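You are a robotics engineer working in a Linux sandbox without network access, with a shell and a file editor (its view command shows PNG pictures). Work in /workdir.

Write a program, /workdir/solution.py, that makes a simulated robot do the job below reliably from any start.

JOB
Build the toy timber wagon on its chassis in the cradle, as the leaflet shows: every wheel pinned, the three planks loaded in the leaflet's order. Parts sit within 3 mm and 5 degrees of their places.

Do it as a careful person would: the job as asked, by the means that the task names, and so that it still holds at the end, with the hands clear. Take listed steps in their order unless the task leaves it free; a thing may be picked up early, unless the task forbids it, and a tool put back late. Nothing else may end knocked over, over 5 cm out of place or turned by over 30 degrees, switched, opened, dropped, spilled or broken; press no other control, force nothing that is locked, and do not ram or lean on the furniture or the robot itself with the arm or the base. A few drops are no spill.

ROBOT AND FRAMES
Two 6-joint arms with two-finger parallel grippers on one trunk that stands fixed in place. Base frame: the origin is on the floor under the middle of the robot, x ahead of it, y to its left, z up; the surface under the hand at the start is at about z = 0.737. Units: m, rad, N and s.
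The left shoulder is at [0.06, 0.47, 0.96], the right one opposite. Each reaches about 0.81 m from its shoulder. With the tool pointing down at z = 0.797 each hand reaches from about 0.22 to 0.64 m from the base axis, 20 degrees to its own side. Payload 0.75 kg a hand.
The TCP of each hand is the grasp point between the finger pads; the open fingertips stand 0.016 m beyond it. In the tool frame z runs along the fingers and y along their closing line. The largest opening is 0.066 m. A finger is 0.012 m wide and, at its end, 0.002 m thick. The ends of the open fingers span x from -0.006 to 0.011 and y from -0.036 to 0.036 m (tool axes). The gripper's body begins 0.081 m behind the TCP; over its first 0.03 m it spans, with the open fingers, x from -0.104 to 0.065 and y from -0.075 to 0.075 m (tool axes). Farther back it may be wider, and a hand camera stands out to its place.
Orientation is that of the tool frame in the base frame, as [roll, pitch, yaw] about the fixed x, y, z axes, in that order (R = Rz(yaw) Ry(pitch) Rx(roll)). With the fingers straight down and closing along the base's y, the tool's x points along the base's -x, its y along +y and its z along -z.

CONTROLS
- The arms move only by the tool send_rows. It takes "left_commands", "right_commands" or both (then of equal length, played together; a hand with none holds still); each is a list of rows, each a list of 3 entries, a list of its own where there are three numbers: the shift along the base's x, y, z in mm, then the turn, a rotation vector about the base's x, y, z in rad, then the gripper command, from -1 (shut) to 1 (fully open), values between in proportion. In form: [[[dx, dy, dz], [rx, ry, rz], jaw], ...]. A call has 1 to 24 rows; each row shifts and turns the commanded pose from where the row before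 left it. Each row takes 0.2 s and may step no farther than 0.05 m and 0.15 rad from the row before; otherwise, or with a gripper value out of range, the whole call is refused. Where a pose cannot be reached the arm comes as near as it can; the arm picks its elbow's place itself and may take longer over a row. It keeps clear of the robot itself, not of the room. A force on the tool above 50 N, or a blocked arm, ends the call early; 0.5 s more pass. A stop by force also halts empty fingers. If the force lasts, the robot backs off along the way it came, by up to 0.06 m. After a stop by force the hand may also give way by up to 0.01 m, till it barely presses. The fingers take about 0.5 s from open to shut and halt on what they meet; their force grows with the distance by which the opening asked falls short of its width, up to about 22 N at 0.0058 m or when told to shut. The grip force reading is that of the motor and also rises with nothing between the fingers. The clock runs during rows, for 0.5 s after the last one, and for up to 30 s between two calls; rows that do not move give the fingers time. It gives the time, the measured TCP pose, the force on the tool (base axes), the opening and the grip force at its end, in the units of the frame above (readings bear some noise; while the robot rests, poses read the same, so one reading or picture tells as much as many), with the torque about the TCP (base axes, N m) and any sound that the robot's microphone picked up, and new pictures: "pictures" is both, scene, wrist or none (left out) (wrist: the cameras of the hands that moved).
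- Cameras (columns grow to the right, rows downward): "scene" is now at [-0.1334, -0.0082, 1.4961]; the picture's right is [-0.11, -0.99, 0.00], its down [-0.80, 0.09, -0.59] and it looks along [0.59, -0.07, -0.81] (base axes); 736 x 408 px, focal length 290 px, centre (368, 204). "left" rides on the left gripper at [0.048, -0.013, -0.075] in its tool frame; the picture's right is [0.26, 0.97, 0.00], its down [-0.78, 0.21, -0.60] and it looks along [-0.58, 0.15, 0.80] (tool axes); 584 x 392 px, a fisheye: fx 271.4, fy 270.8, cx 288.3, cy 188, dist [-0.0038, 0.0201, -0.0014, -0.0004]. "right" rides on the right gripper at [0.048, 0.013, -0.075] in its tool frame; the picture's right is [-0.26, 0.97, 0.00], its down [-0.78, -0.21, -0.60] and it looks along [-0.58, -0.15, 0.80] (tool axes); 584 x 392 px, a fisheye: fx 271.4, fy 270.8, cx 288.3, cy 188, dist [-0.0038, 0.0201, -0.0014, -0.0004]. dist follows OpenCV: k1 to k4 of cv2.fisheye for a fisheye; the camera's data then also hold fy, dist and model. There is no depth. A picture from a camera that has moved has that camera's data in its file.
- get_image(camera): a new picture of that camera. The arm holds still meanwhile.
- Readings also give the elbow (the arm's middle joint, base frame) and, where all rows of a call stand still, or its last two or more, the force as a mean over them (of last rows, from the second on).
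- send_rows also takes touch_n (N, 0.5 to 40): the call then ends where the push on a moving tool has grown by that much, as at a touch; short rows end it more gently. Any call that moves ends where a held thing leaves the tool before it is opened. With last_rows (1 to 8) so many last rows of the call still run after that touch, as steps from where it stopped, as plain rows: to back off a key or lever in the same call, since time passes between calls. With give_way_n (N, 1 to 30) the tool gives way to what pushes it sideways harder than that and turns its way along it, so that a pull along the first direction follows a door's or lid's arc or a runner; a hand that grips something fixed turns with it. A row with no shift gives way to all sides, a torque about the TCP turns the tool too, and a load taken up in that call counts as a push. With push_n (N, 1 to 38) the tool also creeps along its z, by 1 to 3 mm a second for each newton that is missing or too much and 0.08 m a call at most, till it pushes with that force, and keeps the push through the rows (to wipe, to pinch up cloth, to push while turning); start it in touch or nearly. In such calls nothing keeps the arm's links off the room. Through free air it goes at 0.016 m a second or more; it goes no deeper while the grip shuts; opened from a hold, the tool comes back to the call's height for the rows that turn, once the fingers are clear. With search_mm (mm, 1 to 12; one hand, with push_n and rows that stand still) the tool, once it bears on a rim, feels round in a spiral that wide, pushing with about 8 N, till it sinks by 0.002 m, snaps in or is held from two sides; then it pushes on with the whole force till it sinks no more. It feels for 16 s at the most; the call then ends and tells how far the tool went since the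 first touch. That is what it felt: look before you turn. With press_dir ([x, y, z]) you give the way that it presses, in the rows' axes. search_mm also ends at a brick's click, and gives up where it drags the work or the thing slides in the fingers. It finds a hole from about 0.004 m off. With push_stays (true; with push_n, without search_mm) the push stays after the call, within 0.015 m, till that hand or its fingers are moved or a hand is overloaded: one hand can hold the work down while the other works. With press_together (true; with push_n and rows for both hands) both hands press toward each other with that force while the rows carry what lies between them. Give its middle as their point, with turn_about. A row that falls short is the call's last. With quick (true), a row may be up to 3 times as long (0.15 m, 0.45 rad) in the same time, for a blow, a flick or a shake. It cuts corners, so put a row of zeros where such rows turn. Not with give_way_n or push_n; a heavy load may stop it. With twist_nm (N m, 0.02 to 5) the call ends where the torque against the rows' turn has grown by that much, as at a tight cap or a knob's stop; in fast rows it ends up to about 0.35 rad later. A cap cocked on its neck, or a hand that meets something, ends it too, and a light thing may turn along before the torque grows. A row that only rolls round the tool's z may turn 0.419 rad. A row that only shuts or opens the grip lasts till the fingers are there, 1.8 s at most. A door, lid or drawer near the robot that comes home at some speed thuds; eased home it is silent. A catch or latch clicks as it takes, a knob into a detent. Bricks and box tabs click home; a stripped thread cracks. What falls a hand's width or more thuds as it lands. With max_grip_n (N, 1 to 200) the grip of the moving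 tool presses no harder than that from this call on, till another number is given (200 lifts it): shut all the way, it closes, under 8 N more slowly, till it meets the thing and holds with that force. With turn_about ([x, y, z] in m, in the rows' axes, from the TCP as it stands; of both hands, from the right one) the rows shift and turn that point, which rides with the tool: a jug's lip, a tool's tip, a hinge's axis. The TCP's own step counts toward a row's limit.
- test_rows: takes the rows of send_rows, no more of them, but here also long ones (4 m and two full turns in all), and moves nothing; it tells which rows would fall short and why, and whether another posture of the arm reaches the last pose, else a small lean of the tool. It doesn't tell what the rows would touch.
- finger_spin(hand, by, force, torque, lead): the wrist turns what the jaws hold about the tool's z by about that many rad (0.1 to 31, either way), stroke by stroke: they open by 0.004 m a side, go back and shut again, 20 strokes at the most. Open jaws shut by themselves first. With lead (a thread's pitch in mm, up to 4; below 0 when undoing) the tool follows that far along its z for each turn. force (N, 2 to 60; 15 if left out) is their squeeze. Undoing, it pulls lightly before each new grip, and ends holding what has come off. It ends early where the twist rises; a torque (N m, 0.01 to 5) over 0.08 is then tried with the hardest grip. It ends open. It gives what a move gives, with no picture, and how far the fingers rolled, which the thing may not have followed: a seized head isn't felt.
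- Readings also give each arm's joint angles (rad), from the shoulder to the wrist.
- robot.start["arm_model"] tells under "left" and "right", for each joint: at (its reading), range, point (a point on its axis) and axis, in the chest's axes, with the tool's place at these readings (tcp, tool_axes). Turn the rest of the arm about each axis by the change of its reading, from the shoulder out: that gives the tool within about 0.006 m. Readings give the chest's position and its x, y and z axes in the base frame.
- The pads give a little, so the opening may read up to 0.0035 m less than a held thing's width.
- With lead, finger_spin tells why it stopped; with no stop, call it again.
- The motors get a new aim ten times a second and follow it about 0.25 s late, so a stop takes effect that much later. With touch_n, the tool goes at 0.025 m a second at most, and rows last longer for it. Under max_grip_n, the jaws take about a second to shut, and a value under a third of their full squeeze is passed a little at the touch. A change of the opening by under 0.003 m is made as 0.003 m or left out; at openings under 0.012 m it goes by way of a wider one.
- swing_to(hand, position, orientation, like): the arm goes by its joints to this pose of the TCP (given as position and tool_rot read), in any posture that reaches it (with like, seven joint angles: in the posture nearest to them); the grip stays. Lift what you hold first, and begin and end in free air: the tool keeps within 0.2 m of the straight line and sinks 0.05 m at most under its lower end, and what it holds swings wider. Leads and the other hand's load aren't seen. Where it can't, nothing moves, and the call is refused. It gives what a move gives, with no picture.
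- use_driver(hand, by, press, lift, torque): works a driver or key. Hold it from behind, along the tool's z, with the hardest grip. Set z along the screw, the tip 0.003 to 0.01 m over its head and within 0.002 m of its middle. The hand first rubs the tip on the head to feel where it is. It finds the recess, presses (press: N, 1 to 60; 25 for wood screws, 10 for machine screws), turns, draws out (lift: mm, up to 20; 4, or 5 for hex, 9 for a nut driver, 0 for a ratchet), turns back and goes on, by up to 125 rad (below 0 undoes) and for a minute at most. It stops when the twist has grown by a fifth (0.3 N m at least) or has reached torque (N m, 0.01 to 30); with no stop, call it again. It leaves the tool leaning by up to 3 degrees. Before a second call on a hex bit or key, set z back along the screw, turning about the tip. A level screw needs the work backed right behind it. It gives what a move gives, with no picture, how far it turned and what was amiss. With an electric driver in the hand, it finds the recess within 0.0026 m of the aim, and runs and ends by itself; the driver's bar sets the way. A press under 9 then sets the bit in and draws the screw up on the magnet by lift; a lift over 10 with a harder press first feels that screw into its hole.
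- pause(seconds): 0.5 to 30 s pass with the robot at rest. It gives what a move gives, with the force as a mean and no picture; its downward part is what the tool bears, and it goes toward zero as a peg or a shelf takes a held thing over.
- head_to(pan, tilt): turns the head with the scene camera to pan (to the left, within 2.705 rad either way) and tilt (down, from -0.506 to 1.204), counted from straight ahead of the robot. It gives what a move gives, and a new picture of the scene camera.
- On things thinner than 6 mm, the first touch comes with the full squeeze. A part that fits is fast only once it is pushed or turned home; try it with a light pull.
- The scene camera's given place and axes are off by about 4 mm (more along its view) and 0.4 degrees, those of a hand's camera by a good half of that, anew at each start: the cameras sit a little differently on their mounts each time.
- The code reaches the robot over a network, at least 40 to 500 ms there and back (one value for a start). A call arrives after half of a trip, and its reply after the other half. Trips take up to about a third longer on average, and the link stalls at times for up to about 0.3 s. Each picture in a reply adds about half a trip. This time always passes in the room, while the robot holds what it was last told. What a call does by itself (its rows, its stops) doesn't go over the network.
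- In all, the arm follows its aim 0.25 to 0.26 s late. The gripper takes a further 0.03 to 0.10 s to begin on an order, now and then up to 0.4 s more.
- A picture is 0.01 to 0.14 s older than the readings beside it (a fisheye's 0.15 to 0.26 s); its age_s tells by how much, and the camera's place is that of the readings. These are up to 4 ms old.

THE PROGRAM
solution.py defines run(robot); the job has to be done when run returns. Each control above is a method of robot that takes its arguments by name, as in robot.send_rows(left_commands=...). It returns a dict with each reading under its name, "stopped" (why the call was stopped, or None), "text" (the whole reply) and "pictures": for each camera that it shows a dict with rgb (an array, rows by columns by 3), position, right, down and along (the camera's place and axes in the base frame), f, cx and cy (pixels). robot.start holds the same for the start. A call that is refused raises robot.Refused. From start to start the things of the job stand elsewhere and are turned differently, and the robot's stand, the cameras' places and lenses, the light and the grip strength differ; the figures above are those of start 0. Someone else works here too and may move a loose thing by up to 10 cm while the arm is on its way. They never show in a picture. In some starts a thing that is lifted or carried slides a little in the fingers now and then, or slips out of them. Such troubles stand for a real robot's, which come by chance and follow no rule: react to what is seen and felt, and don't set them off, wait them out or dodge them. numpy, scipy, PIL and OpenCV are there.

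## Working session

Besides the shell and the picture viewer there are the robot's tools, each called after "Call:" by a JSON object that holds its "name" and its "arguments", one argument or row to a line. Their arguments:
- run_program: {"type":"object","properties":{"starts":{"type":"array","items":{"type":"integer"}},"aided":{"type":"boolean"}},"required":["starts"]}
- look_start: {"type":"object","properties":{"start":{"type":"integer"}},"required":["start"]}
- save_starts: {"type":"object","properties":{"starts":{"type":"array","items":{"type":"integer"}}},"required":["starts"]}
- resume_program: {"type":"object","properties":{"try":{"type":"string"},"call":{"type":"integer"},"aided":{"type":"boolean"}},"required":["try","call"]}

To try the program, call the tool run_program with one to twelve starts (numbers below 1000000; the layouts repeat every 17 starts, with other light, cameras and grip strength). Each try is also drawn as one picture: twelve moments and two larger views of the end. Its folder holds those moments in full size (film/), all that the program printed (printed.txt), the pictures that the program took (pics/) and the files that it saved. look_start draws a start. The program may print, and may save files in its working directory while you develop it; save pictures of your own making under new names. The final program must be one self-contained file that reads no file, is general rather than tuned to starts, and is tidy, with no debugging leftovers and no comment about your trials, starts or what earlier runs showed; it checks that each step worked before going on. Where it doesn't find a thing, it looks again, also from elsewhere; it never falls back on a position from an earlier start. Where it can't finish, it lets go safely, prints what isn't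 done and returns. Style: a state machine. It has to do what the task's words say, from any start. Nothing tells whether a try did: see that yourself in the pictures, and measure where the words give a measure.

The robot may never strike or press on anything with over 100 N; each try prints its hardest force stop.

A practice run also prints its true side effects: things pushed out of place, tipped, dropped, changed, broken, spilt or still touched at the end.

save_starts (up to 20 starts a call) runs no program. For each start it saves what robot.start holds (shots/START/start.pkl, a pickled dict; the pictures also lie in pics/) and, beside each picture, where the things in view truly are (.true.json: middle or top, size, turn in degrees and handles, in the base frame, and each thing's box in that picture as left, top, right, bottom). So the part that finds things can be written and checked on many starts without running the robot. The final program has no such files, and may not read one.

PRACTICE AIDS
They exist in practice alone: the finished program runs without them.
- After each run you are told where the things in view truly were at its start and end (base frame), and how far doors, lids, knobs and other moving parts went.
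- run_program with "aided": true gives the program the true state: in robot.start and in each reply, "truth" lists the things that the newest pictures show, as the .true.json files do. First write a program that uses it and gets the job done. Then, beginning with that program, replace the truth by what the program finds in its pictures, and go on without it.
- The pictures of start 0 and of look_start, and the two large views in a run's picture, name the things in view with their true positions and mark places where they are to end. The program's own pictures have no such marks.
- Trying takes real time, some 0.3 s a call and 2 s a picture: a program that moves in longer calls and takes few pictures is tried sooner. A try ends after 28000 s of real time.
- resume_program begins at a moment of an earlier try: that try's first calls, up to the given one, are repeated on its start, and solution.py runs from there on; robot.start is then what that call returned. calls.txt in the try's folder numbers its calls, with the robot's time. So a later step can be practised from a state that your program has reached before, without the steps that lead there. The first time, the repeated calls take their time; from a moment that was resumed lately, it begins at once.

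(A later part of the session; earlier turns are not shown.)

Call:
{"name": "run_program", "arguments": {
  "starts": [162,145,1709,1726,1743,1786,1837,1803,1785,1853],
  "aided": true
}}

```text
start 162: the program ran to its end; ended at 351 s after 127 calls; force stops 0; side effects: none; picture: runs/032_start162/film.png
truly, at the start (base frame, m): small wheel middle [0.363, 0.237, 0.779], turned 15.0 degrees; linchpin middle [0.398, -0.029, 0.755], turned -168.0 degrees; small wheel middle [0.463, -0.146, 0.779], turned 15.0 degrees; linchpin middle [0.666, -0.139, 0.755], turned -178.0 degrees; large wheel middle [0.456, 0.262, 0.787], turned -120.0 degrees; linchpin middle [0.369, -0.106, 0.755], turned 12.0 degrees; large wheel middle [0.557, -0.121, 0.787], turned -120.0 degrees; linchpin middle [0.664, -0.068, 0.755], turned 45.0 degrees; wagon bolster middle [0.334, 0.152, 0.76], turned 134.0 degrees; wagon bolster middle [0.469, -0.078, 0.76], turned 169.0 degrees; wagon stake middle [0.483, -0.275, 0.79], turned -75.0 degrees; wagon stake middle [0.525, -0.264, 0.79], turned -75.0 degrees; wagon stake middle [0.567, -0.253, 0.79], turned -75.0 degrees; wagon stake middle [0.609, -0.242, 0.79], turned -75.0 degrees; dark toy plank middle [0.388, 0.329, 0.764], turned -75.0 degrees; pale toy plank middle [0.369, 0.401, 0.764], turned -75.0 degrees
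truly, at the end (base frame, m): small wheel middle [0.294, 0.203, 0.779], turned 15.0 degrees; linchpin middle [0.329, -0.063, 0.756], turned -168.0 degrees; small wheel middle [0.395, -0.18, 0.779], turned 15.0 degrees; linchpin middle [0.598, -0.172, 0.756], turned -178.0 degrees; large wheel middle [0.388, 0.228, 0.787], turned 13.0 degrees; linchpin middle [0.341, -0.151, 0.756], turned -120.0 degrees; large wheel middle [0.488, -0.155, 0.787], turned 13.0 degrees; linchpin middle [0.601, -0.097, 0.756], turned 45.0 degrees; wagon bolster middle [0.266, 0.118, 0.76], turned 134.0 degrees; wagon bolster middle [0.401, -0.112, 0.76], turned 169.0 degrees; wagon stake middle [0.414, -0.309, 0.79], turned -75.0 degrees; wagon stake middle [0.456, -0.298, 0.79], turned -75.0 degrees; wagon stake middle [0.498, -0.287, 0.79], turned -75.0 degrees; wagon stake middle [0.54, -0.276, 0.79], turned -75.0 degrees; dark toy plank middle [0.32, 0.295, 0.764], turned -75.0 degrees; pale toy plank middle [0.302, 0.368, 0.764], turned -75.0 degrees
seated 0 calls 127 clock 350 cpu 63

start 145: the program ran to its end; ended at 358 s after 124 calls; force stops 0; side effects: none; picture: runs/032_start145/film.png
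truly, at the start (base frame, m): small wheel middle [0.363, 0.237, 0.779], turned 15.0 degrees; linchpin middle [0.398, -0.029, 0.755], turned -168.0 degrees; small wheel middle [0.463, -0.146, 0.779], turned 15.0 degrees; linchpin middle [0.666, -0.139, 0.755], turned -178.0 degrees; large wheel middle [0.456, 0.262, 0.787], turned -120.0 degrees; linchpin middle [0.369, -0.106, 0.755], turned 12.0 degrees; large wheel middle [0.557, -0.121, 0.787], turned -120.0 degrees; linchpin middle [0.664, -0.068, 0.755], turned 45.0 degrees; wagon bolster middle [0.334, 0.152, 0.76], turned 134.0 degrees; wagon bolster middle [0.469, -0.078, 0.76], turned 169.0 degrees; wagon stake middle [0.483, -0.275, 0.79], turned -75.0 degrees; wagon stake middle [0.525, -0.264, 0.79], turned -75.0 degrees; wagon stake middle [0.567, -0.253, 0.79], turned -75.0 degrees; wagon stake middle [0.609, -0.242, 0.79], turned -75.0 degrees; dark toy plank middle [0.388, 0.329, 0.764], turned -75.0 degrees; pale toy plank middle [0.369, 0.401, 0.764], turned -75.0 degrees
truly, at the end (base frame, m): small wheel middle [0.296, 0.204, 0.779], turned 15.0 degrees; linchpin middle [0.336, -0.061, 0.756], turned -168.0 degrees; small wheel middle [0.396, -0.179, 0.779], turned 15.0 degrees; linchpin middle [0.597, -0.173, 0.756], turned -178.0 degrees; large wheel middle [0.389, 0.228, 0.787], turned 14.0 degrees; linchpin middle [0.346, -0.148, 0.756], turned -120.0 degrees; large wheel middle [0.489, -0.155, 0.787], turned 14.0 degrees; linchpin middle [0.601, -0.098, 0.756], turned 45.0 degrees; wagon bolster middle [0.267, 0.119, 0.76], turned 134.0 degrees; wagon bolster middle [0.402, -0.112, 0.76], turned 169.0 degrees; wagon stake middle [0.415, -0.309, 0.79], turned -75.0 degrees; wagon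 stake middle [0.457, -0.298, 0.79], turned -75.0 degrees; wagon stake middle [0.499, -0.287, 0.79], turned -75.0 degrees; wagon stake middle [0.541, -0.276, 0.79], turned -75.0 degrees; dark toy plank middle [0.322, 0.295, 0.764], turned -75.0 degrees; pale toy plank middle [0.304, 0.368, 0.764], turned -75.0 degrees
seated 0 calls 124 clock 357 cpu 62

start 1709: the program ran to its end; ended at 287 s after 117 calls; force stops 0; side effects: none; picture: runs/032_start1709/film.png
truly, at the start (base frame, m): small wheel middle [0.363, 0.237, 0.779], turned 15.0 degrees; linchpin middle [0.398, -0.029, 0.755], turned -168.0 degrees; small wheel middle [0.463, -0.146, 0.779], turned 15.0 degrees; large wheel middle [0.456, 0.262, 0.787], turned -120.0 degrees; linchpin middle [0.369, -0.106, 0.755], turned 12.0 degrees; large wheel middle [0.557, -0.121, 0.787], turned -120.0 degrees; wagon bolster middle [0.334, 0.152, 0.76], turned 134.0 degrees; wagon bolster middle [0.469, -0.078, 0.76], turned 169.0 degrees; wagon stake middle [0.483, -0.275, 0.79], turned -75.0 degrees; wagon stake middle [0.525, -0.264, 0.79], turned -75.0 degrees; dark toy plank middle [0.388, 0.329, 0.764], turned -75.0 degrees; pale toy plank middle [0.369, 0.401, 0.764], turned -75.0 degrees; reddish toy plank middle [0.54, 0.348, 0.764], turned 15.0 degrees; wagon chassis middle [0.52, 0.074, 0.797], turned -75.0 degrees; wagon jig board middle [0.492, 0.066, 0.774], turned -75.0 degrees; plywood panel middle [0.714, -0.785, 0.81], turned -73.0 degrees
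truly, at the end (base frame, m): small wheel middle [0.292, 0.202, 0.779], turned 15.0 degrees; linchpin middle [0.332, -0.063, 0.756], turned -168.0 degrees; small wheel middle [0.392, -0.181, 0.779], turned 15.0 degrees; linchpin middle [0.594, -0.175, 0.756], turned -179.0 degrees; large wheel middle [0.386, 0.226, 0.787], turned 10.0 degrees; linchpin middle [0.342, -0.148, 0.756], turned -120.0 degrees; large wheel middle [0.486, -0.157, 0.787], turned 10.0 degrees; linchpin middle [0.597, -0.1, 0.756], turned 45.0 degrees; wagon bolster middle [0.264, 0.117, 0.76], turned 134.0 degrees; wagon bolster middle [0.399, -0.114, 0.76], turned 169.0 degrees; wagon stake middle [0.411, -0.311, 0.79], turned -75.0 degrees; wagon stake middle [0.453, -0.3, 0.79], turned -75.0 degrees; wagon stake middle [0.495, -0.289, 0.79], turned -75.0 degrees; wagon stake middle [0.537, -0.278, 0.79], turned -75.0 degrees; dark toy plank middle [0.318, 0.293, 0.764], turned -75.0 degrees; pale toy plank middle [0.299, 0.366, 0.764], turned -75.0 degrees
seated 0 calls 117 clock 287 cpu 58

start 1726: the program ran to its end; ended at 338 s after 126 calls; force stops 0; side effects: none; picture: runs/032_start1726/film.png
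truly, at the start (base frame, m): small wheel middle [0.363, 0.237, 0.779], turned 15.0 degrees; linchpin middle [0.397, -0.029, 0.755], turned -168.0 degrees; small wheel middle [0.463, -0.146, 0.779], turned 15.0 degrees; large wheel middle [0.456, 0.261, 0.787], turned -120.0 degrees; linchpin middle [0.369, -0.106, 0.755], turned 12.0 degrees; large wheel middle [0.557, -0.121, 0.787], turned -120.0 degrees; wagon bolster middle [0.334, 0.152, 0.76], turned 134.0 degrees; wagon bolster middle [0.469, -0.078, 0.76], turned 169.0 degrees; wagon stake middle [0.482, -0.276, 0.79], turned -75.0 degrees; wagon stake middle [0.524, -0.265, 0.79], turned -75.0 degrees; wagon stake middle [0.566, -0.254, 0.79], turned -75.0 degrees; wagon stake middle [0.608, -0.243, 0.79], turned -75.0 degrees; dark toy plank middle [0.389, 0.328, 0.764], turned -75.0 degrees; pale toy plank middle [0.37, 0.401, 0.764], turned -75.0 degrees; reddish toy plank middle [0.54, 0.348, 0.764], turned 15.0 degrees; wagon chassis middle [0.52, 0.074, 0.797], turned -75.0 degrees
truly, at the end (base frame, m): small wheel middle [0.295, 0.203, 0.779], turned 15.0 degrees; linchpin middle [0.328, -0.063, 0.756], turned -168.0 degrees; small wheel middle [0.394, -0.18, 0.779], turned 15.0 degrees; linchpin middle [0.597, -0.174, 0.756], turned -178.0 degrees; large wheel middle [0.388, 0.227, 0.787], turned 12.0 degrees; linchpin middle [0.342, -0.152, 0.756], turned -121.0 degrees; large wheel middle [0.488, -0.156, 0.787], turned 12.0 degrees; linchpin middle [0.6, -0.098, 0.756], turned 45.0 degrees; wagon bolster middle [0.266, 0.118, 0.76], turned 134.0 degrees; wagon bolster middle [0.401, -0.112, 0.76], turned 169.0 degrees; wagon stake middle [0.413, -0.31, 0.79], turned -75.0 degrees;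 wagon stake middle [0.455, -0.299, 0.79], turned -75.0 degrees; wagon stake middle [0.497, -0.288, 0.79], turned -75.0 degrees; wagon stake middle [0.539, -0.277, 0.79], turned -75.0 degrees; dark toy plank middle [0.321, 0.295, 0.764], turned -75.0 degrees; pale toy plank middle [0.303, 0.368, 0.764], turned -76.0 degrees
seated 0 calls 126 clock 338 cpu 65

start 1743: the program ran to its end; ended at 372 s after 133 calls; force stops 0; side effects: none; picture: runs/032_start1743/film.png
truly, at the start (base frame, m): small wheel middle [0.363, 0.237, 0.779], turned 15.0 degrees; linchpin middle [0.397, -0.029, 0.755], turned -168.0 degrees; small wheel middle [0.463, -0.146, 0.779], turned 15.0 degrees; large wheel middle [0.456, 0.261, 0.787], turned -120.0 degrees; linchpin middle [0.369, -0.106, 0.755], turned 12.0 degrees; large wheel middle [0.557, -0.121, 0.787], turned -120.0 degrees; wagon bolster middle [0.334, 0.152, 0.76], turned 134.0 degrees; wagon bolster middle [0.469, -0.078, 0.76], turned 169.0 degrees; wagon stake middle [0.482, -0.276, 0.79], turned -75.0 degrees; wagon stake middle [0.524, -0.265, 0.79], turned -75.0 degrees; wagon stake middle [0.566, -0.254, 0.79], turned -75.0 degrees; wagon stake middle [0.608, -0.243, 0.79], turned -75.0 degrees; dark toy plank middle [0.389, 0.328, 0.764], turned -75.0 degrees; pale toy plank middle [0.37, 0.401, 0.764], turned -75.0 degrees; reddish toy plank middle [0.54, 0.348, 0.764], turned 15.0 degrees; wagon chassis middle [0.52, 0.074, 0.797], turned -75.0 degrees
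truly, at the end (base frame, m): small wheel middle [0.297, 0.206, 0.779], turned 15.0 degrees; linchpin middle [0.332, -0.06, 0.756], turned -168.0 degrees; small wheel middle [0.396, -0.177, 0.779], turned 15.0 degrees; linchpin middle [0.604, -0.17, 0.756], turned -178.0 degrees; large wheel middle [0.39, 0.23, 0.787], turned 11.0 degrees; linchpin middle [0.345, -0.148, 0.756], turned -121.0 degrees; large wheel middle [0.49, -0.153, 0.787], turned 11.0 degrees; linchpin middle [0.606, -0.092, 0.756], turned -135.0 degrees; wagon bolster middle [0.268, 0.121, 0.76], turned 134.0 degrees; wagon bolster middle [0.403, -0.11, 0.76], turned 169.0 degrees; wagon stake middle [0.415, -0.307, 0.79], turned -75.0 degrees; wagon stake middle [0.457, -0.296, 0.79], turned -75.0 degrees; wagon stake middle [0.499, -0.285, 0.79], turned -75.0 degrees; wagon stake middle [0.541, -0.274, 0.79], turned -75.0 degrees; dark toy plank middle [0.324, 0.298, 0.764], turned -76.0 degrees; pale toy plank middle [0.306, 0.371, 0.764], turned -76.0 degrees
seated 0 calls 133 clock 371 cpu 62

start 1786: the program ran to its end; ended at 326 s after 123 calls; force stops 0; side effects: none; picture: runs/032_start1786/film.png
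truly, at the start (base frame, m): small wheel middle [0.485, 0.211, 0.789], turned -11.0 degrees; linchpin middle [0.435, -0.495, 0.755], turned 79.0 degrees; small wheel middle [0.41, -0.177, 0.789], turned -11.0 degrees; linchpin middle [0.466, -0.223, 0.766], turned 67.0 degrees; large wheel middle [0.58, 0.193, 0.797], turned -11.0 degrees; linchpin middle [0.405, -0.341, 0.766], turned 74.0 degrees; large wheel middle [0.505, -0.195, 0.797], turned -11.0 degrees; linchpin middle [0.351, -0.319, 0.766], turned 27.0 degrees; wagon bolster middle [0.415, 0.063, 0.77], turned -120.0 degrees; wagon bolster middle [0.593, -0.159, 0.77], turned 63.0 degrees; wagon stake middle [0.371, -0.302, 0.8], turned -101.0 degrees; wagon stake middle [0.414, -0.31, 0.8], turned -101.0 degrees; wagon stake middle [0.456, -0.318, 0.8], turned -101.0 degrees; wagon stake middle [0.499, -0.326, 0.8], turned -101.0 degrees; dark toy plank middle [0.548, 0.282, 0.774], turned -101.0 degrees; pale toy plank middle [0.562, 0.356, 0.774], turned -101.0 degrees
truly, at the end (base frame, m): small wheel middle [0.381, 0.223, 0.789], turned -11.0 degrees; linchpin middle [0.293, -0.097, 0.766], turned 79.0 degrees; small wheel middle [0.306, -0.165, 0.789], turned -11.0 degrees; linchpin middle [0.362, -0.21, 0.766], turned 67.0 degrees; large wheel middle [0.476, 0.205, 0.797], turned -11.0 degrees; linchpin middle [0.301, -0.329, 0.766], turned 74.0 degrees; large wheel middle [0.4, -0.183, 0.797], turned -11.0 degrees; linchpin middle [0.248, -0.306, 0.766], turned 27.0 degrees; wagon bolster middle [0.31, 0.075, 0.77], turned -120.0 degrees; wagon bolster middle [0.488, -0.147, 0.77], turned 63.0 degrees; wagon stake middle [0.267, -0.29, 0.8], turned -101.0 degrees; wagon stake middle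 [0.309, -0.298, 0.8], turned -101.0 degrees; wagon stake middle [0.352, -0.306, 0.8], turned -101.0 degrees; wagon stake middle [0.394, -0.315, 0.8], turned -101.0 degrees; dark toy plank middle [0.445, 0.294, 0.774], turned -101.0 degrees; pale toy plank middle [0.46, 0.368, 0.774], turned -101.0 degrees
seated 0 calls 123 clock 326 cpu 59

start 1837: the program ran to its end; ended at 390 s after 141 calls; force stops 0; side effects: none; picture: runs/032_start1837/film.png
truly, at the start (base frame, m): small wheel middle [0.485, 0.211, 0.789], turned -11.0 degrees; linchpin middle [0.449, -0.44, 0.754], turned 52.0 degrees; small wheel middle [0.41, -0.177, 0.789], turned -11.0 degrees; linchpin middle [0.467, -0.219, 0.766], turned 67.0 degrees; large wheel middle [0.58, 0.193, 0.797], turned -11.0 degrees; linchpin middle [0.405, -0.341, 0.766], turned 74.0 degrees; large wheel middle [0.505, -0.195, 0.797], turned -11.0 degrees; linchpin middle [0.351, -0.319, 0.766], turned 27.0 degrees; wagon bolster middle [0.415, 0.063, 0.77], turned -120.0 degrees; wagon bolster middle [0.593, -0.159, 0.77], turned 63.0 degrees; wagon stake middle [0.371, -0.302, 0.8], turned -101.0 degrees; wagon stake middle [0.414, -0.31, 0.8], turned -101.0 degrees; wagon stake middle [0.456, -0.318, 0.8], turned -101.0 degrees; wagon stake middle [0.499, -0.326, 0.8], turned -101.0 degrees; dark toy plank middle [0.548, 0.282, 0.774], turned -101.0 degrees; pale toy plank middle [0.562, 0.356, 0.774], turned -101.0 degrees
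truly, at the end (base frame, m): small wheel middle [0.381, 0.224, 0.789], turned -11.0 degrees; linchpin middle [0.293, -0.097, 0.766], turned 79.0 degrees; small wheel middle [0.305, -0.164, 0.789], turned -11.0 degrees; linchpin middle [0.363, -0.206, 0.766], turned 67.0 degrees; large wheel middle [0.475, 0.206, 0.797], turned -11.0 degrees; linchpin middle [0.301, -0.328, 0.766], turned 74.0 degrees; large wheel middle [0.4, -0.182, 0.797], turned -11.0 degrees; linchpin middle [0.248, -0.305, 0.766], turned 27.0 degrees; wagon bolster middle [0.31, 0.076, 0.77], turned -120.0 degrees; wagon bolster middle [0.488, -0.146, 0.77], turned 63.0 degrees; wagon stake middle [0.266, -0.289, 0.8], turned -101.0 degrees; wagon stake middle [0.309, -0.297, 0.8], turned -101.0 degrees; wagon stake middle [0.351, -0.305, 0.8], turned -101.0 degrees; wagon stake middle [0.394, -0.313, 0.8], turned -101.0 degrees; dark toy plank middle [0.444, 0.295, 0.774], turned -101.0 degrees; pale toy plank middle [0.459, 0.369, 0.774], turned -101.0 degrees
Setback: stopped in row 4 (right hand): the held thing left the tool; the commanded pose is now the measured one
seated 0 calls 141 clock 390 cpu 65

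start 1803: the program ran to its end; ended at 326 s after 124 calls; force stops 0; side effects: none; picture: runs/032_start1803/film.png
truly, at the start (base frame, m): small wheel middle [0.485, 0.211, 0.789], turned -11.0 degrees; linchpin middle [0.449, -0.436, 0.754], turned 47.0 degrees; small wheel middle [0.41, -0.177, 0.789], turned -11.0 degrees; linchpin middle [0.466, -0.223, 0.766], turned 67.0 degrees; large wheel middle [0.58, 0.193, 0.797], turned -11.0 degrees; linchpin middle [0.405, -0.341, 0.766], turned 74.0 degrees; large wheel middle [0.505, -0.195, 0.797], turned -11.0 degrees; linchpin middle [0.351, -0.319, 0.766], turned 27.0 degrees; wagon bolster middle [0.415, 0.063, 0.77], turned -120.0 degrees; wagon bolster middle [0.593, -0.159, 0.77], turned 63.0 degrees; wagon stake middle [0.371, -0.302, 0.8], turned -101.0 degrees; wagon stake middle [0.414, -0.31, 0.8], turned -101.0 degrees; wagon stake middle [0.456, -0.318, 0.8], turned -101.0 degrees; wagon stake middle [0.499, -0.326, 0.8], turned -101.0 degrees; dark toy plank middle [0.548, 0.282, 0.774], turned -101.0 degrees; pale toy plank middle [0.562, 0.356, 0.774], turned -101.0 degrees
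truly, at the end (base frame, m): small wheel middle [0.382, 0.224, 0.789], turned -11.0 degrees; linchpin middle [0.295, -0.096, 0.766], turned 79.0 degrees; small wheel middle [0.306, -0.163, 0.789], turned -11.0 degrees; linchpin middle [0.362, -0.209, 0.766], turned 67.0 degrees; large wheel middle [0.476, 0.206, 0.797], turned -11.0 degrees; linchpin middle [0.302, -0.327, 0.766], turned 74.0 degrees; large wheel middle [0.401, -0.182, 0.797], turned -11.0 degrees; linchpin middle [0.249, -0.305, 0.766], turned 27.0 degrees; wagon bolster middle [0.311, 0.077, 0.77], turned -120.0 degrees; wagon bolster middle [0.489, -0.145, 0.77], turned 63.0 degrees; wagon stake middle [0.267, -0.288, 0.8], turned -101.0 degrees; wagon stake middle [0.31, -0.297, 0.8], turned -101.0 degrees; wagon stake middle [0.352, -0.305, 0.8], turned -101.0 degrees; wagon stake middle [0.395, -0.313, 0.8], turned -101.0 degrees; dark toy plank middle [0.446, 0.296, 0.774], turned -101.0 degrees; pale toy plank middle [0.461, 0.369, 0.774], turned -101.0 degrees
seated 0 calls 124 clock 325 cpu 62

start 1785: the program ran to its end; ended at 319 s after 125 calls; force stops 0; side effects: none; picture: runs/032_start1785/film.png
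truly, at the start (base frame, m): small wheel middle [0.488, 0.114, 0.776], turned -143.0 degrees; linchpin middle [0.501, -0.325, 0.769], turned 81.0 degrees; small wheel middle [0.446, -0.269, 0.776], turned -143.0 degrees; linchpin middle [0.392, -0.13, 0.754], turned 161.0 degrees; large wheel middle [0.582, 0.103, 0.784], turned -6.0 degrees; large wheel middle [0.539, -0.279, 0.784], turned -6.0 degrees; linchpin middle [0.64, -0.291, 0.754], turned 96.0 degrees; wagon bolster middle [0.428, -0.036, 0.758], turned 102.0 degrees; wagon bolster middle [0.433, 0.056, 0.758], turned -21.0 degrees; wagon stake middle [0.417, -0.393, 0.787], turned -96.0 degrees; wagon stake middle [0.459, -0.398, 0.787], turned -96.0 degrees; wagon stake middle [0.501, -0.403, 0.787], turned -96.0 degrees; wagon stake middle [0.543, -0.408, 0.787], turned -96.0 degrees; dark toy plank middle [0.544, 0.188, 0.762], turned -96.0 degrees; pale toy plank middle [0.552, 0.261, 0.762], turned -96.0 degrees; reddish toy plank middle [0.688, 0.153, 0.762], turned -6.0 degrees
truly, at the end (base frame, m): small wheel middle [0.381, 0.218, 0.776], turned -7.0 degrees; linchpin middle [0.398, -0.206, 0.754], turned 173.0 degrees; small wheel middle [0.336, -0.165, 0.776], turned -7.0 degrees; linchpin middle [0.286, -0.027, 0.754], turned 160.0 degrees; large wheel middle [0.474, 0.206, 0.784], turned -7.0 degrees; linchpin middle [0.307, -0.095, 0.754], turned 83.0 degrees; large wheel middle [0.429, -0.176, 0.784], turned -7.0 degrees; linchpin middle [0.532, -0.192, 0.754], turned 95.0 degrees; wagon bolster middle [0.32, 0.068, 0.758], turned 101.0 degrees; wagon bolster middle [0.326, 0.16, 0.758], turned -21.0 degrees; wagon stake middle [0.307, -0.289, 0.787], turned -97.0 degrees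; wagon stake middle [0.349, -0.294, 0.787], turned -97.0 degrees; wagon stake middle [0.391, -0.299, 0.787], turned -97.0 degrees; wagon stake middle [0.433, -0.304, 0.787], turned -97.0 degrees; dark toy plank middle [0.438, 0.291, 0.762], turned -97.0 degrees; pale toy plank middle [0.448, 0.364, 0.762], turned -97.0 degrees
seated 0 calls 125 clock 319 cpu 60

start 1853: the program ran to its end; ended at 334 s after 128 calls; force stops 0; side effects: none; picture: runs/032_start1853/film.png
truly, at the start (base frame, m): small wheel middle [0.488, 0.114, 0.776], turned -143.0 degrees; linchpin middle [0.501, -0.325, 0.769], turned 81.0 degrees; small wheel middle [0.446, -0.269, 0.776], turned -143.0 degrees; linchpin middle [0.393, -0.13, 0.754], turned 161.0 degrees; large wheel middle [0.582, 0.103, 0.784], turned -6.0 degrees; linchpin middle [0.692, -0.244, 0.749], turned 76.0 degrees; large wheel middle [0.539, -0.279, 0.784], turned -6.0 degrees; linchpin middle [0.641, -0.293, 0.754], turned 96.0 degrees; wagon bolster middle [0.428, -0.036, 0.758], turned 102.0 degrees; wagon bolster middle [0.433, 0.056, 0.758], turned -21.0 degrees; wagon stake middle [0.417, -0.393, 0.787], turned -96.0 degrees; wagon stake middle [0.459, -0.398, 0.787], turned -96.0 degrees; wagon stake middle [0.501, -0.403, 0.787], turned -96.0 degrees; wagon stake middle [0.543, -0.408, 0.787], turned -96.0 degrees; dark toy plank middle [0.544, 0.188, 0.762], turned -96.0 degrees; pale toy plank middle [0.552, 0.261, 0.762], turned -96.0 degrees
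truly, at the end (base frame, m): small wheel middle [0.38, 0.219, 0.776], turned -8.0 degrees; linchpin middle [0.397, -0.205, 0.754], turned 173.0 degrees; small wheel middle [0.335, -0.164, 0.776], turned -8.0 degrees; linchpin middle [0.287, -0.026, 0.754], turned 160.0 degrees; large wheel middle [0.473, 0.208, 0.784], turned -7.0 degrees; linchpin middle [0.297, -0.103, 0.754], turned 83.0 degrees; large wheel middle [0.428, -0.175, 0.784], turned -7.0 degrees; linchpin middle [0.531, -0.191, 0.754], turned 95.0 degrees; wagon bolster middle [0.323, -0.017, 0.758], turned 104.0 degrees; wagon bolster middle [0.325, 0.161, 0.758], turned -21.0 degrees; wagon stake middle [0.306, -0.288, 0.787], turned -97.0 degrees; wagon stake middle [0.348, -0.293, 0.787], turned -97.0 degrees; wagon stake middle [0.39, -0.298, 0.787], turned -97.0 degrees; wagon stake middle [0.432, -0.303, 0.787], turned -97.0 degrees; dark toy plank middle [0.436, 0.292, 0.762], turned -97.0 degrees; pale toy plank middle [0.446, 0.365, 0.762], turned -97.0 degrees
seated 0 calls 128 clock 334 cpu 60
```

```bash
cd /workdir && for d in runs/032_*; do cp -r $d data/logs/ ; done; for s in 162 145 1709 1726 1743; do grep -m1 " watch" runs/032_start$s/dev.txt | cut -c1-140; done; for d in runs/027_*; do echo $d; grep -E "seat (dark|pale|reddish) plank|TRUE (dark|pale|reddish)" $d/dev.txt | sed -E 's/  */ /g; s/true-seen.*//' | cut -c1-90 | paste -sd'|' | sed 's/ plank//g; s/seat //g; s/ True//g' | tr '|' '\n' | paste - - - ; done
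```

```text
78    watch 0.91/370 0.98/88 0.97/86 0.97/86 fix [-0.1 -1.5 -1.5] inhand [ 0.2 -0.2  2.2  0.  -0.7 -0.1] gap 9.3 F [-0.4 -0.8 -0.8]
75    watch 0.90/304 1.00/61 1.00/59 1.00/59 fix [-0.2 -1.7 -1.3] inhand [ 0.1 -0.2  2.2  0.  -0.5  0.1] gap 9.3 F [-0.1  0.7 -1.5]
71    watch 0.86/298 1.00/54 1.00/49 1.00/49 fix [ 0.2 -1.8 -1.3] inhand [-0.7 -0.2  1.2  0.  -0.2 -0.1] gap 9.2 F [-0.5  0.9 -0.9]
77    watch 0.83/401 0.98/81 0.99/81 0.99/82 fix [ 0.1 -1.8 -1.6] inhand [-0.7 -0.2  1.7  0.  -0.3 -0. ] gap 9.0 F [ 0.   0.5 -0.9]
84    watch 0.87/398 1.00/94 1.00/90 1.00/90 fix [-0.4 -1.7 -1.5] inhand [ 0.5 -0.   3.   0.  -0.3  0.2] gap 9.2 F [ 0.9 -0.6 -1.9]
runs/027_start120
569 dark 1 0.90/108 1.4 [ 1.4 0. -0.1 -0.1 0. 0.3] 	574 dark 1 0.96/146 1.1 [ 1. 0.2 -0.4 -0.1 -0.3 0. ] 	596 pale 1 0.99/134 1.1 [ 1.1 -0.1 0.1 0. -0. 0.2] 
601 pale 1 0.97/158 1.0 [ 0.9 0.1 -0.2 -0.1 -0.3 -0. ] 	632 reddish 1 1.00/142 2.3 [ 2.1 0.6 -0.2 -0. -0.2 0.5] 	637 reddish 1 0.96/179 0.8 [ 0.7 0.1 0.6 -0.2 -0.4 0.1] 
639 dark 1 0.96/102 1.1 [ 1. 0.2 -0.1 0.2 -0.1 0.2] 	639 pale 1 0.90/85 0.9 [ 0.7 -0.3 0.4 -0.3 -0.1 0.3] 	639 reddish 1 0.96/132 2.4 [ 2.3 0.6 0.1 -0.1 -0.2 0.3] 
643 reddish 2 0.97/277 2.5 [ 2.3 0.5 0.2 -0.2 -0.2 0.5] 	647 reddish 3 0.96/445 2.7 [ 2.6 0.5 0.2 -0.2 -0.2 0.5] 	651 reddish 4 0.96/618 2.7 [ 2.5 0.5 0.2 -0.2 -0.2 0.5] 
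654 reddish 5 0.97/788 2.7 [ 2.5 0.5 0.2 -0.1 -0.1 0.5] 	658 reddish 6 0.96/955 2.6 [ 2.4 0.5 0.2 -0.1 -0.1 0.5] 	658 TRUE dark [ 1.1 -0.5 -0. ] 0
658 TRUE pale [ 1.1 -0.5 -0.6] 0		
runs/027_start121
560 dark 1 0.89/115 0.7 [-0.6 0.1 -0.2 0. 0.2 0.3] 	565 dark 1 0.92/152 0.7 [-0.5 0.3 -0.5 0.1 -0.1 0.2] 	603 pale 1 0.98/135 1.7 [ 1.4 0.6 0.6 0.1 -0.1 0.4] 
608 pale 1 0.97/145 1.6 [ 1.1 0.8 0.1 -0. -0.2 0.3] 	629 reddish 1 0.81/125 1.3 [ 0.3 -1.2 0.5 0.1 0. 0.1] 	634 dark 1 0.94/98 0.7 [-0.7 0.2 0.4 -0.3 -0.2 0.2] 
634 pale 1 0.99/66 1.3 [ 1. 0.4 0.7 -0. -0.1 0.4] 	634 reddish 1 0.99/165 0.7 [ 0.5 -0.5 -0.3 0.2 -0.3 0.1] 	642 TRUE dark [-0.7 0. 0.3] 0
642 TRUE pale [ 1.5 0.4 -0.2] 0		
runs/027_start122
515 dark 1 0.95/130 0.7 [ 0.6 -0.1 0.2 -0. 0.1 0.3] 	520 dark 1 0.95/154 0.5 [ 0.3 0.3 -0.3 -0.2 -0.3 0.1] 	544 pale 1 1.00/136 0.6 [-0.2 0.4 -0.3 0. 0.1 0.1] 
549 pale 1 0.89/146 1.3 [ 0.9 0.7 -0.7 0. 0.2 0.3] 	573 reddish 1 1.00/138 0.4 [ 0.3 0.1 -0.8 0. -0.1 0.1] 	578 dark 1 0.97/105 0.3 [ 0. -0.1 0.3 -0.1 -0. 0.2] 
578 pale 1 0.91/50 0.3 [-0.3 0. 0.3 -0. -0.1 0.1] 	578 reddish 1 0.98/134 0.6 [ 0.5 0.2 -0.3 -0.2 0. 0.2] 	586 TRUE dark [ 0.8 0.2 -0.9] 0
586 TRUE pale [-0.2 0.2 -0.9] 0	586 TRUE reddish [ 0.8 0.2 -0.9] 0	
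runs/027_start123
513 dark 1 0.91/124 0.7 [ 0.1 -0.7 0.1 0.1 -0.1 -0. ] 	518 dark 1 0.96/150 0.6 [-0.1 -0.3 -0.1 0.1 -0.3 -0.3] 	540 pale 1 0.99/136 1.0 [ 0.9 0.3 -0.2 0.1 -0.1 -0.1] 
545 pale 1 0.93/127 1.0 [ 0.8 0.3 0.1 0.2 -0.1 -0.2] 	569 reddish 1 0.93/116 0.5 [-0.3 0.3 -0.2 0. -0.2 0.1] 	574 dark 1 0.96/94 0.6 [ 0.2 -0.3 0.6 -0.4 0. -0.1] 
574 pale 1 0.99/95 0.6 [ 0.3 0.2 0.6 0.1 -0.1 -0.1] 	574 reddish 1 0.98/100 0.2 [-0.1 -0. -0.1 0.3 -0.1 0.3] 	586 TRUE dark [0.3 0.1 0. ] 0
586 TRUE pale [1.3 0.3 0.2] 0		
runs/027_start124
534 dark 1 0.93/110 0.3 [ 0.1 0.3 -0.2 0.1 0. 0. ] 	539 dark 1 0.85/142 0.7 [ 0.2 0.6 -0.5 -0.1 0. -0.1] 	561 pale 1 0.99/133 0.3 [-0.1 0.2 -0.1 0.1 -0.1 0. ] 
566 pale 1 0.85/139 0.4 [ 0.1 0.4 -0.2 -0. -0. -0. ] 	589 reddish 1 1.00/143 0.8 [ 0.6 0.3 -0.4 0.1 -0.3 -0.2] 	594 dark 1 0.92/128 0.2 [ 0.1 0.2 0.2 0.2 0. -0. ] 
594 pale 1 0.92/112 0.5 [ 0.1 -0.1 0.5 -0.3 -0. 0.1] 	594 reddish 1 0.91/92 1.4 [ 1.4 0.3 -0.2 0.1 0.2 0.1] 	602 TRUE dark [0.5 0.7 0.2] 0
602 TRUE pale [-0.5 0.7 -0.4] 0	602 TRUE reddish [ 1.5 0.7 -0. ] 0	
runs/027_start125
589 dark 1 0.95/115 0.8 [-0.2 -0.7 -0.3 0.1 -0.1 0.1] 	594 dark 1 0.97/157 0.3 [ 0.1 -0.3 -0.6 0. -0.2 -0.1] 	617 pale 1 0.98/133 0.9 [ 0.6 -0.4 -0.3 0.2 -0.4 -0.3] 
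622 pale 1 0.98/152 1.5 [ 1.3 -0.3 -0.1 0.1 -0.2 -0.4] 	647 reddish 1 0.99/142 1.7 [ 1.4 0.9 -0.3 0.1 -0.3 -0.2] 	652 dark 1 0.89/115 0.7 [ 0.2 -0.6 0.1 -0.2 -0.1 -0.1] 
652 pale 1 0.68/35 1.4 [ 1.4 -0. -0.4 0. 0.1 -0.3] 	652 reddish 1 0.91/148 2.3 [ 2.3 0.2 0.5 0.1 0.1 -0.1] 	656 reddish 2 0.90/267 2.7 [ 2.6 0.8 -0. 0.2 -0.1 -0.2] 
660 reddish 3 0.92/436 2.6 [ 2.4 0.9 0. 0.2 -0. -0.3] 	664 reddish 4 0.93/591 2.7 [ 2.4 0.9 0.1 0.2 -0. -0.3] 	667 reddish 5 0.95/772 2.7 [ 2.4 0.9 0. 0.2 -0. -0.3] 
671 reddish 6 0.95/932 3.0 [ 2.8 0.9 0. 0.2 -0. -0.3] 	671 TRUE dark [-0.4 -0.5 -0.1] 0	671 TRUE pale [ 1.7 0.3 -0.6] 0
676 pale 1 0.67/33 1.4 [ 1.4 -0.2 -0.6 0.1 -0. -0.1] 	700 reddish 1 0.98/124 1.1 [-0.5 0.9 0.4 0.2 0.1 -0. ] 	705 dark 1 0.89/122 2.1 [-0.5 -1. 2.1 -0.5 -0.4 0.1] 
705 pale 1 0.76/81 3.0 [-0.9 -2.6 -7.5 -0.1 -0. 0.3] 	705 reddish 1 1.00/154 0.9 [-0.3 0.8 0.2 -0. -0. 0.1] 	709 pale 2 0.85/100 3.6 [-1.3 -2.8 -6.6 -0. 0.2 0.7] 
713 pale 3 0.57/73 inf [-1.3 -2.8 -6.6 -0. 0.2 0.7] 	717 pale 4 0.90/286 1.8 [-1.4 1.1 0.6 0.4 -0.1 0. ] 	717 TRUE dark [-0.4 -0.5 -0.1] 0
717 TRUE pale [-1.2 1.6 -0.6] 0		
runs/027_start126
538 dark 1 0.97/125 1.5 [-1.4 0.5 -0.1 -0. -0. -0.1] 	543 dark 1 0.93/151 1.9 [-1.7 0.8 -0.5 -0.1 -0.1 -0.2] 	548 dark 2 0.95/304 1.6 [-1.4 0.8 -0.4 -0. 0. -0.1] 
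570 pale 1 0.99/135 1.0 [ 1. -0.3 -0.7 0.1 -0.1 0. ] 	575 pale 1 0.86/137 0.9 [ 0.9 -0.1 -0.6 0.1 -0.1 -0. ] 	618 reddish 1 0.99/145 1.8 [ 1.7 0.6 -1.1 -0. -0.2 0.1] 
623 dark 1 0.93/93 1.8 [-1.7 0.4 -0. 0.1 -0.1 -0.4] 	623 pale 1 0.72/85 0.8 [ 0.8 -0.1 -0.3 -0. -0. 0.1] 	623 reddish 1 0.99/148 2.2 [ 2. 0.6 -0.6 0.1 -0.1 0.1] 
627 reddish 2 0.93/271 0.8 [ 0.5 0.6 -0.6 0. -0.2 0.1] 	631 TRUE dark [-1.8 0.7 0.3] 0	631 TRUE pale [ 1.2 0.4 -0.3] 0
runs/027_start128
527 dark 1 0.90/117 1.2 [ 1.1 -0.4 -0. 0.1 -0.2 -0.1] 	532 dark 1 0.89/146 1.5 [ 1.3 -0.3 0.2 -0.1 -0.8 -0.4] 	554 pale 1 0.98/134 1.2 [ 1.1 -0.4 -0.1 0.1 -0.3 -0.3] 
559 pale 1 0.97/162 1.1 [ 0.9 -0.3 -0. 0.1 -0. -0.2] 	583 reddish 1 0.98/149 0.7 [ 0.7 0. -0.2 0.1 -0.3 0.2] 	588 dark 1 0.93/121 1.2 [ 1.2 0.1 -0.6 0.2 -0.2 -0.2] 
588 pale 1 0.89/116 0.9 [ 0.8 -0.2 -0.1 -0.1 0.1 -0.1] 	588 reddish 1 0.95/126 1.0 [ 0.9 0.3 -0.3 0.1 -0.3 0.2] 	596 TRUE dark [ 1.2 0. -0.8] 0
596 TRUE pale [ 2.2 -0.3 -0.4] 0	596 TRUE reddish [ 1.2 0. -0. ] 0	
runs/027_start129
522 dark 1 0.96/134 1.7 [ 1.2 1.1 -0.1 -0.1 0.1 0.3] 	527 dark 1 0.93/151 1.7 [ 1. 1.3 -0.4 -0.1 -0.1 0.1] 	550 pale 1 0.99/143 0.2 [ 0.1 0.1 -0.7 0. -0.1 0.1] 
555 pale 1 0.96/154 0.3 [ 0.3 0.1 -0.3 -0. -0.3 -0. ] 	579 reddish 1 1.00/147 0.9 [ 0.4 0.6 -0.8 -0. -0.2 0.3] 	584 dark 1 0.90/60 1.1 [0.8 0.6 0.5 0.1 0. 0.2] 
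584 pale 1 0.74/87 0.2 [ 0.1 0.1 -0.3 0. 0. 0.1] 	584 reddish 1 0.89/144 1.1 [ 0.8 0.6 -0.4 -0. 0. 0.2] 	594 TRUE dark [1.7 1.1 0.3] 0
594 TRUE pale [ 0.7 0.1 -0.3] 0	594 TRUE reddish [1.7 0.1 0.1] 0	
runs/027_start145
617 dark 1 0.94/113 1.3 [ 1. 0.5 -0.5 -0. 0. 0.5] 	622 dark 1 0.86/147 1.6 [ 1.2 0.7 -1. -0.1 -0.3 0.5] 	647 dark 1 0.89/152 1.4 [ 1.1 0.5 -0.5 -0.2 -0.7 0.4] 
669 pale 1 1.00/122 0.4 [ 0. -0.3 -0.5 0. -0.2 0.1] 	674 pale 1 0.99/164 0.3 [ 0.2 -0.2 -0.8 -0.1 -0.5 -0.1] 	696 reddish 1 0.99/140 1.0 [ 0.5 -0.8 -0.7 -0. -0.2 0. ] 
701 dark 1 0.98/89 1.2 [ 0.7 0.3 0.1 0.2 -0.1 0.7] 	701 pale 1 0.95/64 0.2 [ 0.1 -0.1 -0.8 0. -0.2 0. ] 	701 reddish 1 0.97/163 1.1 [ 0.8 -0.6 -0.8 0.1 -0.5 -0.2] 
709 TRUE dark [ 0.8 -0.1 -0.8] 0	709 TRUE pale [ 0.6 -1. -0.4] 0	709 TRUE reddish [ 0.6 -1. -0. ] 0
```

```bash
cd /workdir && awk '/-> dark plank/{p=1} p' runs/027_start128/dev.txt | grep -v "== " | cut -c1-150 | head -90
```

```text
504    dark plank [-48.3 280.4  13.4] -> dark plank left cost 0.92 grip 7 risk 0 open 56 toolz [-2.6 -0.  -9.7]
506          mv 28 miss [-0.2 -0.8  0.7] trim [ 0.1  0.3 -0.2] F [ 1.8 -0.7  2.7]
507          mv 1 miss [-0.3 -0.4  0.2] trim [ 0.1  0.4 -0.3] F [ 0.1 -0.1  1.3]
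508          mv 18 miss [ 0.3 -0.5 -0.2] trim [-0.3 -0.  -0.1] F [0.6 0.9 1. ]
509    sight 0.94/382 1.00/140 fix [-1.3  0.8 -0.2] d [ 0.  -0.4  0. ] [-0.2  0.  -0.5] rel [-8.6 -0.2 29.3] F [0.6 0.9 1. ] true-seen [ 5.9 -0.   2.1
510          mv 4 miss [-0.5  0.2 -0.1] trim [-0.1 -0.  -0. ] F [0.2 0.4 1.1]
511    sight 0.93/360 1.00/142 fix [-1.5  0.7 -0.6] d [ 0.  -0.1 -0. ] [ 0.1  0.  -0.1] rel [-3.9 -0.2 11.4] F [0.2 0.4 1.1] true-seen [ 5.8 -0.   2.3
512          mv 3 miss [-0.4 -0.3 -0.1] trim [-0.1 -0.  -0. ] F [ 0.5 -0.4  0.4]
514          mv 6 miss [-0.2 -0.3 -0.1] trim [-0.1 -0.  -0. ] F [-0.2 -0.3 -2.2]
515    watch 0.94/313 1.00/113 1.00/114 1.00/114 fix [-0.1 -0.1  0.5] inhand [-0.3  0.1 -0.1 -0.1 -0.   0.3] gap 41.6 F [-0.2 -0.3 -2.2]
517          mv 40 miss [-0.1  0.4 -2. ] trim [-0.  -0.2  0.7] F [-1.5  5.  -1.5]
518          mv 2 miss [0.5 0.  0.1] trim [-0.2 -0.2  0.6] F [-0.4 -0.6  0.8]
519    watch 0.90/487 0.98/55 1.00/56 0.98/55 fix [-0.3  0.3  0.3] inhand [-0.3  0.1 -0.1 -0.1 -0.   0.3] gap 41.6 F [-0.4 -0.6  0.8]
519       off [ 0.1 -0.3 77.   0.4 -0.5  0.2] depth 47.4 0.88/251
520          mv 6 miss [-0.2 -0.7  0.2] trim [-0.2  0.1  0.4] F [ 0.8 -0.6  0.7]
521          mv 11 miss [-0.8 -0.1 -1.3] trim [-0.2  0.1  0.4] F [-1.4  0.6  0.1]
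522    watch 0.87/483 0.98/60 1.00/60 0.98/60 fix [-0.1  0.1  0.7] inhand [-0.3  0.1 -0.1 -0.1 -0.   0.3] gap 41.6 F [-1.4  0.6  0.1]
522       off [-0.7  0.2 39.7  0.1  0.1 -0.1] depth 47.4 0.84/308
523          mv 8 miss [ 0.6 -0.7 -0. ] trim [-0.2  0.1  0.4] F [ 0.5 -0.8  0.3]
524    watch 0.86/490 0.96/70 0.95/69 0.95/71 fix [-0.   0.2  0.6] inhand [-0.3  0.1 -0.1 -0.1 -0.   0.3] gap 41.6 F [ 0.5 -0.8  0.3]
524       off [ 0.7 -0.6  2.4  0.2 -0.1 -0.4] depth 47.4 0.84/355
526          mv 8 miss [ 0.4  0.5 -0.3] trim [-0.2  0.1  0.4] F [ 0.1  0.7 -0.8]
527    seat dark plank 1 0.90/117 1.2 [ 1.1 -0.4 -0.   0.1 -0.2 -0.1] True true-seen [ 2.  -0.2  0.2] tilt 0
529          mv 34 miss [0.1 0.4 1.4] trim [-0.1 -0.  -0.1] F [ 1.1 -0.8  0.8]
531          mv 26 miss [ 0.5  1.9 -0.1] trim [ 0.1 -0.3 -0.2] F [-3.1 -1.4  0.1]
532    look_at [ 30.3 -30.4  88.9] 0.84/972
532    seat dark plank 1 0.89/146 1.5 [ 1.3 -0.3  0.2 -0.1 -0.8 -0.4] True true-seen [ 2.2 -0.4 -0. ] tilt 0
532    pale plank [-48.3 356.   13.5] -> pale plank left cost 0.70 grip 13 risk 0 open 56 toolz [-5.   0.  -8.7]
534          mv 26 miss [-0.5 -0.9  0.4] trim [ 0.2  0.1 -0.3] F [ 1.5 -0.7  1.1]
535          mv 15 miss [ 0.6 -0.1  0.1] trim [-0.4 -0.1 -0.1] F [ 1.3 -0.3  2.1]
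536    sight 0.87/161 1.00/150 fix [-1.1  1.4 -0.7] d [-0.3  0.4 -0. ] [ 1.1  0.1 -0.2] rel [-16.   -1.1  24.2] F [ 1.3 -0.3  2.1] true-seen [ 5.7 -0.
537          mv 4 miss [-1.1  0.3 -0.9] trim [ 0.1 -0.1  0.2] F [-2.3  0.4  1. ]
538    sight 0.83/109 1.00/147 fix [-1.1  1.  -0.7] d [-0.   0.1  0.2] [ 0.2 -0.1 -0.1] rel [-6.5 -0.   8.2] F [-2.3  0.4  1. ] true-seen [ 5.5 -0.2  
539          mv 3 miss [-1.1  0.1  0.1] trim [ 0.1 -0.1  0.2] F [-1.7 -0.2  0.4]
541          mv 6 miss [-1.1  0.9 -0.2] trim [ 0.1 -0.1  0.2] F [-0.2 -0.7 -2.5]
542    watch 0.84/131 0.96/128 0.96/128 0.96/127 fix [-1.2  1.3 -1. ] inhand [-1.   0.1 -0.6  0.1 -0.4  0. ] gap 41.6 F [-0.2 -0.7 -2.5]
544          mv 37 miss [ 0.5  0.  -1.4] trim [-0.1 -0.1  0.7] F [-2.3  4.3 -1.3]
545          mv 2 miss [-0.5 -0.5 -1. ] trim [0.  0.1 1. ] F [ 0.3 -0.5  0.8]
546    watch 0.92/473 0.92/60 0.92/60 0.91/60 fix [-0.8  0.2  0.4] inhand [-1.   0.1 -0.6  0.1 -0.4  0. ] gap 41.6 F [ 0.3 -0.5  0.8]
546       off [-1.2 -0.3 63.8  0.4 -0.4  0.3] depth 35.8 0.91/364
547          mv 5 miss [ 0.2  0.2 -0.3] trim [-0.  0.  1.] F [-0.  -1.1 -0.6]
548          mv 11 miss [ 0.9 -0.4 -0.6] trim [-0.  0.  1.] F [ 0.6 -1.1 -0.2]
549    watch 0.89/537 0.97/76 0.96/76 0.96/77 fix [-0.4  0.2  1.3] inhand [-1.   0.1 -0.6  0.1 -0.4  0. ] gap 41.6 F [ 0.6 -1.1 -0.2]
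549       off [ 1.3 -0.4 29.7 -0.  -0.3 -0.1] depth 35.8 0.87/491
550          mv 6 miss [ 0.7 -0.3  0.2] trim [-0.  0.  1.] F [ 0.1 -1.8  0.3]
551    watch 0.86/541 0.99/126 0.98/124 0.98/124 fix [-0.3 -0.1  1.1] inhand [-1.   0.1 -0.6  0.1 -0.4  0. ] gap 41.6 F [ 0.1 -1.8  0.3]
551       off [ 0.8 -0.5  2.6 -0.1  0.1 -0.3] depth 35.8 0.83/481
553          mv 8 miss [-0.3  0.1  0.7] trim [-0.  0.  1.] F [-0.5  0.8 -2.1]
554    seat pale plank 1 0.98/134 1.2 [ 1.1 -0.4 -0.1  0.1 -0.3 -0.3] True true-seen [ 3.3 -0.5  0.7] tilt 0
556          mv 33 miss [ 0.7 -0.1  2.2] trim [-0.2 -0.   0.1] F [ 1.7 -0.4  0.8]
558          mv 24 miss [ 0.3  1.3 -0.6] trim [ 0.2 -0.4 -0.1] F [-2.6 -2.2 -0.3]
559    look_at [ 30.  -30.4 100.4] 0.86/1012
559    seat pale plank 1 0.97/162 1.1 [ 0.9 -0.3 -0.   0.1 -0.  -0.2] True true-seen [ 3.6 -0.6  0.6] tilt 0
559    reddish plank [103.4 261.1  13.8] -> reddish plank left cost 0.75 grip 13 risk 0 open 56 toolz [-0.   5.  -8.7]
561          mv 25 miss [ 0.2 -0.7  0.6] trim [ 0.1 -0.1 -0.2] F [ 1.3 -0.2  0.8]
563          mv 24 miss [-0.2 -0.1 -0.9] trim [-0.2  0.   0.4] F [-2.3  2.4  0. ]
564    sight 0.74/55 1.00/150 fix [-1.1 -0.3  0.4] d [-0.4 -0.1 -0.4] [ 0.1 -1.4 -0.3] rel [-15.2   1.1  24.6] F [-2.3  2.4  0. ] 
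565          mv 4 miss [-0.6  0.6 -0.5] trim [ 0.1 -0.1  0.5] F [-1.6  2.3  0.9]
566    sight 0.77/47 1.00/148 fix [-0.8  0.   0. ] d [0.2 0.  0.1] [ 0.2  0.5 -0.4] rel [-5.8  0.6  9.1] F [-1.6  2.3  0.9] 
567          mv 3 miss [-0.8  0.8 -0.9] trim [ 0.1 -0.1  0.5] F [-1.6  1.9  1.2]
569          mv 6 miss [-0.8  1.2 -1.1] trim [ 0.1 -0.1  0.5] F [ 1.7 -1.4 -2.2]
570    watch 0.78/40 0.99/133 1.00/134 0.99/133 fix [-0.6  0.  -0.2] inhand [-0.3  0.1 -1.3 -0.1 -0.6 -0.1] gap 41.6 F [ 1.7 -1.4 -2.2]
571          mv 20 miss [ 0.2 -0.4  1.9] trim [-0.   0.  -0.2] F [-0.2 -0.  -1.8]
572          mv 2 miss [-0.7 -0.6 -0.2] trim [ 0.2  0.3 -0.1] F [-0.1 -0.8  1.3]
573    watch 0.91/402 0.99/72 0.99/71 1.00/72 fix [-0.9  0.   1. ] inhand [-0.3  0.1 -1.3 -0.1 -0.6 -0.1] gap 41.6 F [-0.1 -0.8  1.3]
573       off [-1.5 -0.8 54.  -0.1 -0.5  0.1] depth 24.2 0.90/344
574          mv 6 miss [-0.8 -0.1 -1.9] trim [0.5 0.4 0.6] F [-0.1 -0.2  1.1]
575          mv 11 miss [ 0.3  0.5 -2.3] trim [0.5 0.4 0.6] F [-0.4  2.3  0. ]
576    watch 0.88/491 0.98/80 0.98/80 0.98/80 fix [-0.5  0.1  1.2] inhand [-0.3  0.1 -1.3 -0.1 -0.6 -0.1] gap 41.6 F [-0.4  2.3  0. ]
576       off [ 0.5  0.6 15.4  0.2 -0.  -0.2] depth 24.2 0.88/479
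577          mv 3 miss [1.1 0.3 0.1] trim [0.5 0.4 0.6] F [ 0.3 -0.2  0.3]
578    watch 0.85/487 1.00/130 1.00/130 1.00/130 fix [-0.4  0.1  0.9] inhand [-0.3  0.1 -1.3 -0.1 -0.6 -0.1] gap 41.6 F [ 0.3 -0.2  0.3]
578       off [ 1.3  0.4  2.5 -0.  -0.2  0. ] depth 24.2 0.84/470
579          mv 1 miss [ 1.   0.5 -0.7] trim [0.5 0.4 0.6] F [-1.3  4.5 -0.7]
580    watch 0.84/487 0.99/128 1.00/130 1.00/130 fix [-0.5 -0.   1.1] inhand [-0.3  0.1 -1.3 -0.1 -0.6 -0.1] gap 41.6 F [-1.3  4.5 -0.7]
580       off [ 1.   0.5  2.   0.1 -0.1  0. ] depth 24.2 0.83/462
582          mv 8 miss [ 0.3 -0.3  3.8] trim [0.5 0.4 0.6] F [ 0.3  0.8 -1.8]
583    seat reddish plank 1 0.98/149 0.7 [ 0.7  0.  -0.2  0.1 -0.3  0.2] True 
585          mv 33 miss [1.1 0.5 1.9] trim [ 0.1  0.1 -0.2] F [ 2.4 -0.2 -0.1]
587          mv 25 miss [-0.   0.6 -0.2] trim [ 0.1 -0.3 -0.2] F [-3.  -1.6  0.4]
588    look_at [ 28.4 -50.1  78.3] 0.85/1057
588    seat front right wheel 1 0.86/135 0.2 [-0.1 -0.1  0.2  0.7 -0.7  0. ] True true-seen [1.7 0.2 0.2] tilt 90
588    seat rear right wheel 1 0.85/129 0.2 [-0.1 -0.2 -0.5  0.7  0.5  0. ] True true-seen [ 1.7 -1.5  0.6] tilt 90
588    seat rear right linchpin 1 0.97/44 0.1 [ 0.   0.2  0.1 -0.4  0.1 -0. ] True true-seen [ 2.1 -1.2  1.2] tilt 4
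588    seat front right linchpin 1 0.64/23 0.3 [-0.6 -0.1 -4.6  0.3 -1.9  0. ] True true-seen [1.4 0.2 5.6] tilt 4
588    seat rear bolster 1 0.83/30 0.5 [ 0.1 -0.2  0.5 -0.  -0.   0.1] True true-seen [ 2.7 -2.2  0.1] tilt 0
588    seat front bolster 1 0.81/52 0.8 [-0.6  0.5  0.1 -0.1  0.  -0.1] True true-seen [2.7 0.9 0.6] tilt 0
588    seat rear left stake 1 0.75/7 nan [-0.1 -0.  -0.4 -0.1 -0.2  0. ] True true-seen [ 2.5 -1.4  0.9] tilt 0
588    seat rear right stake 1 0.70/26 0.0 [ 0.1 -0.2 -0.   0.4  0.1  0. ] True true-seen [ 3.6 -1.5  0.6] tilt 0
588    seat front left stake 1 0.00/0 nan [-0.3 -0.4  1.2  0.8 -0.6 -0. ] True true-seen [ 2.9  1.  -0.6] tilt 0
```

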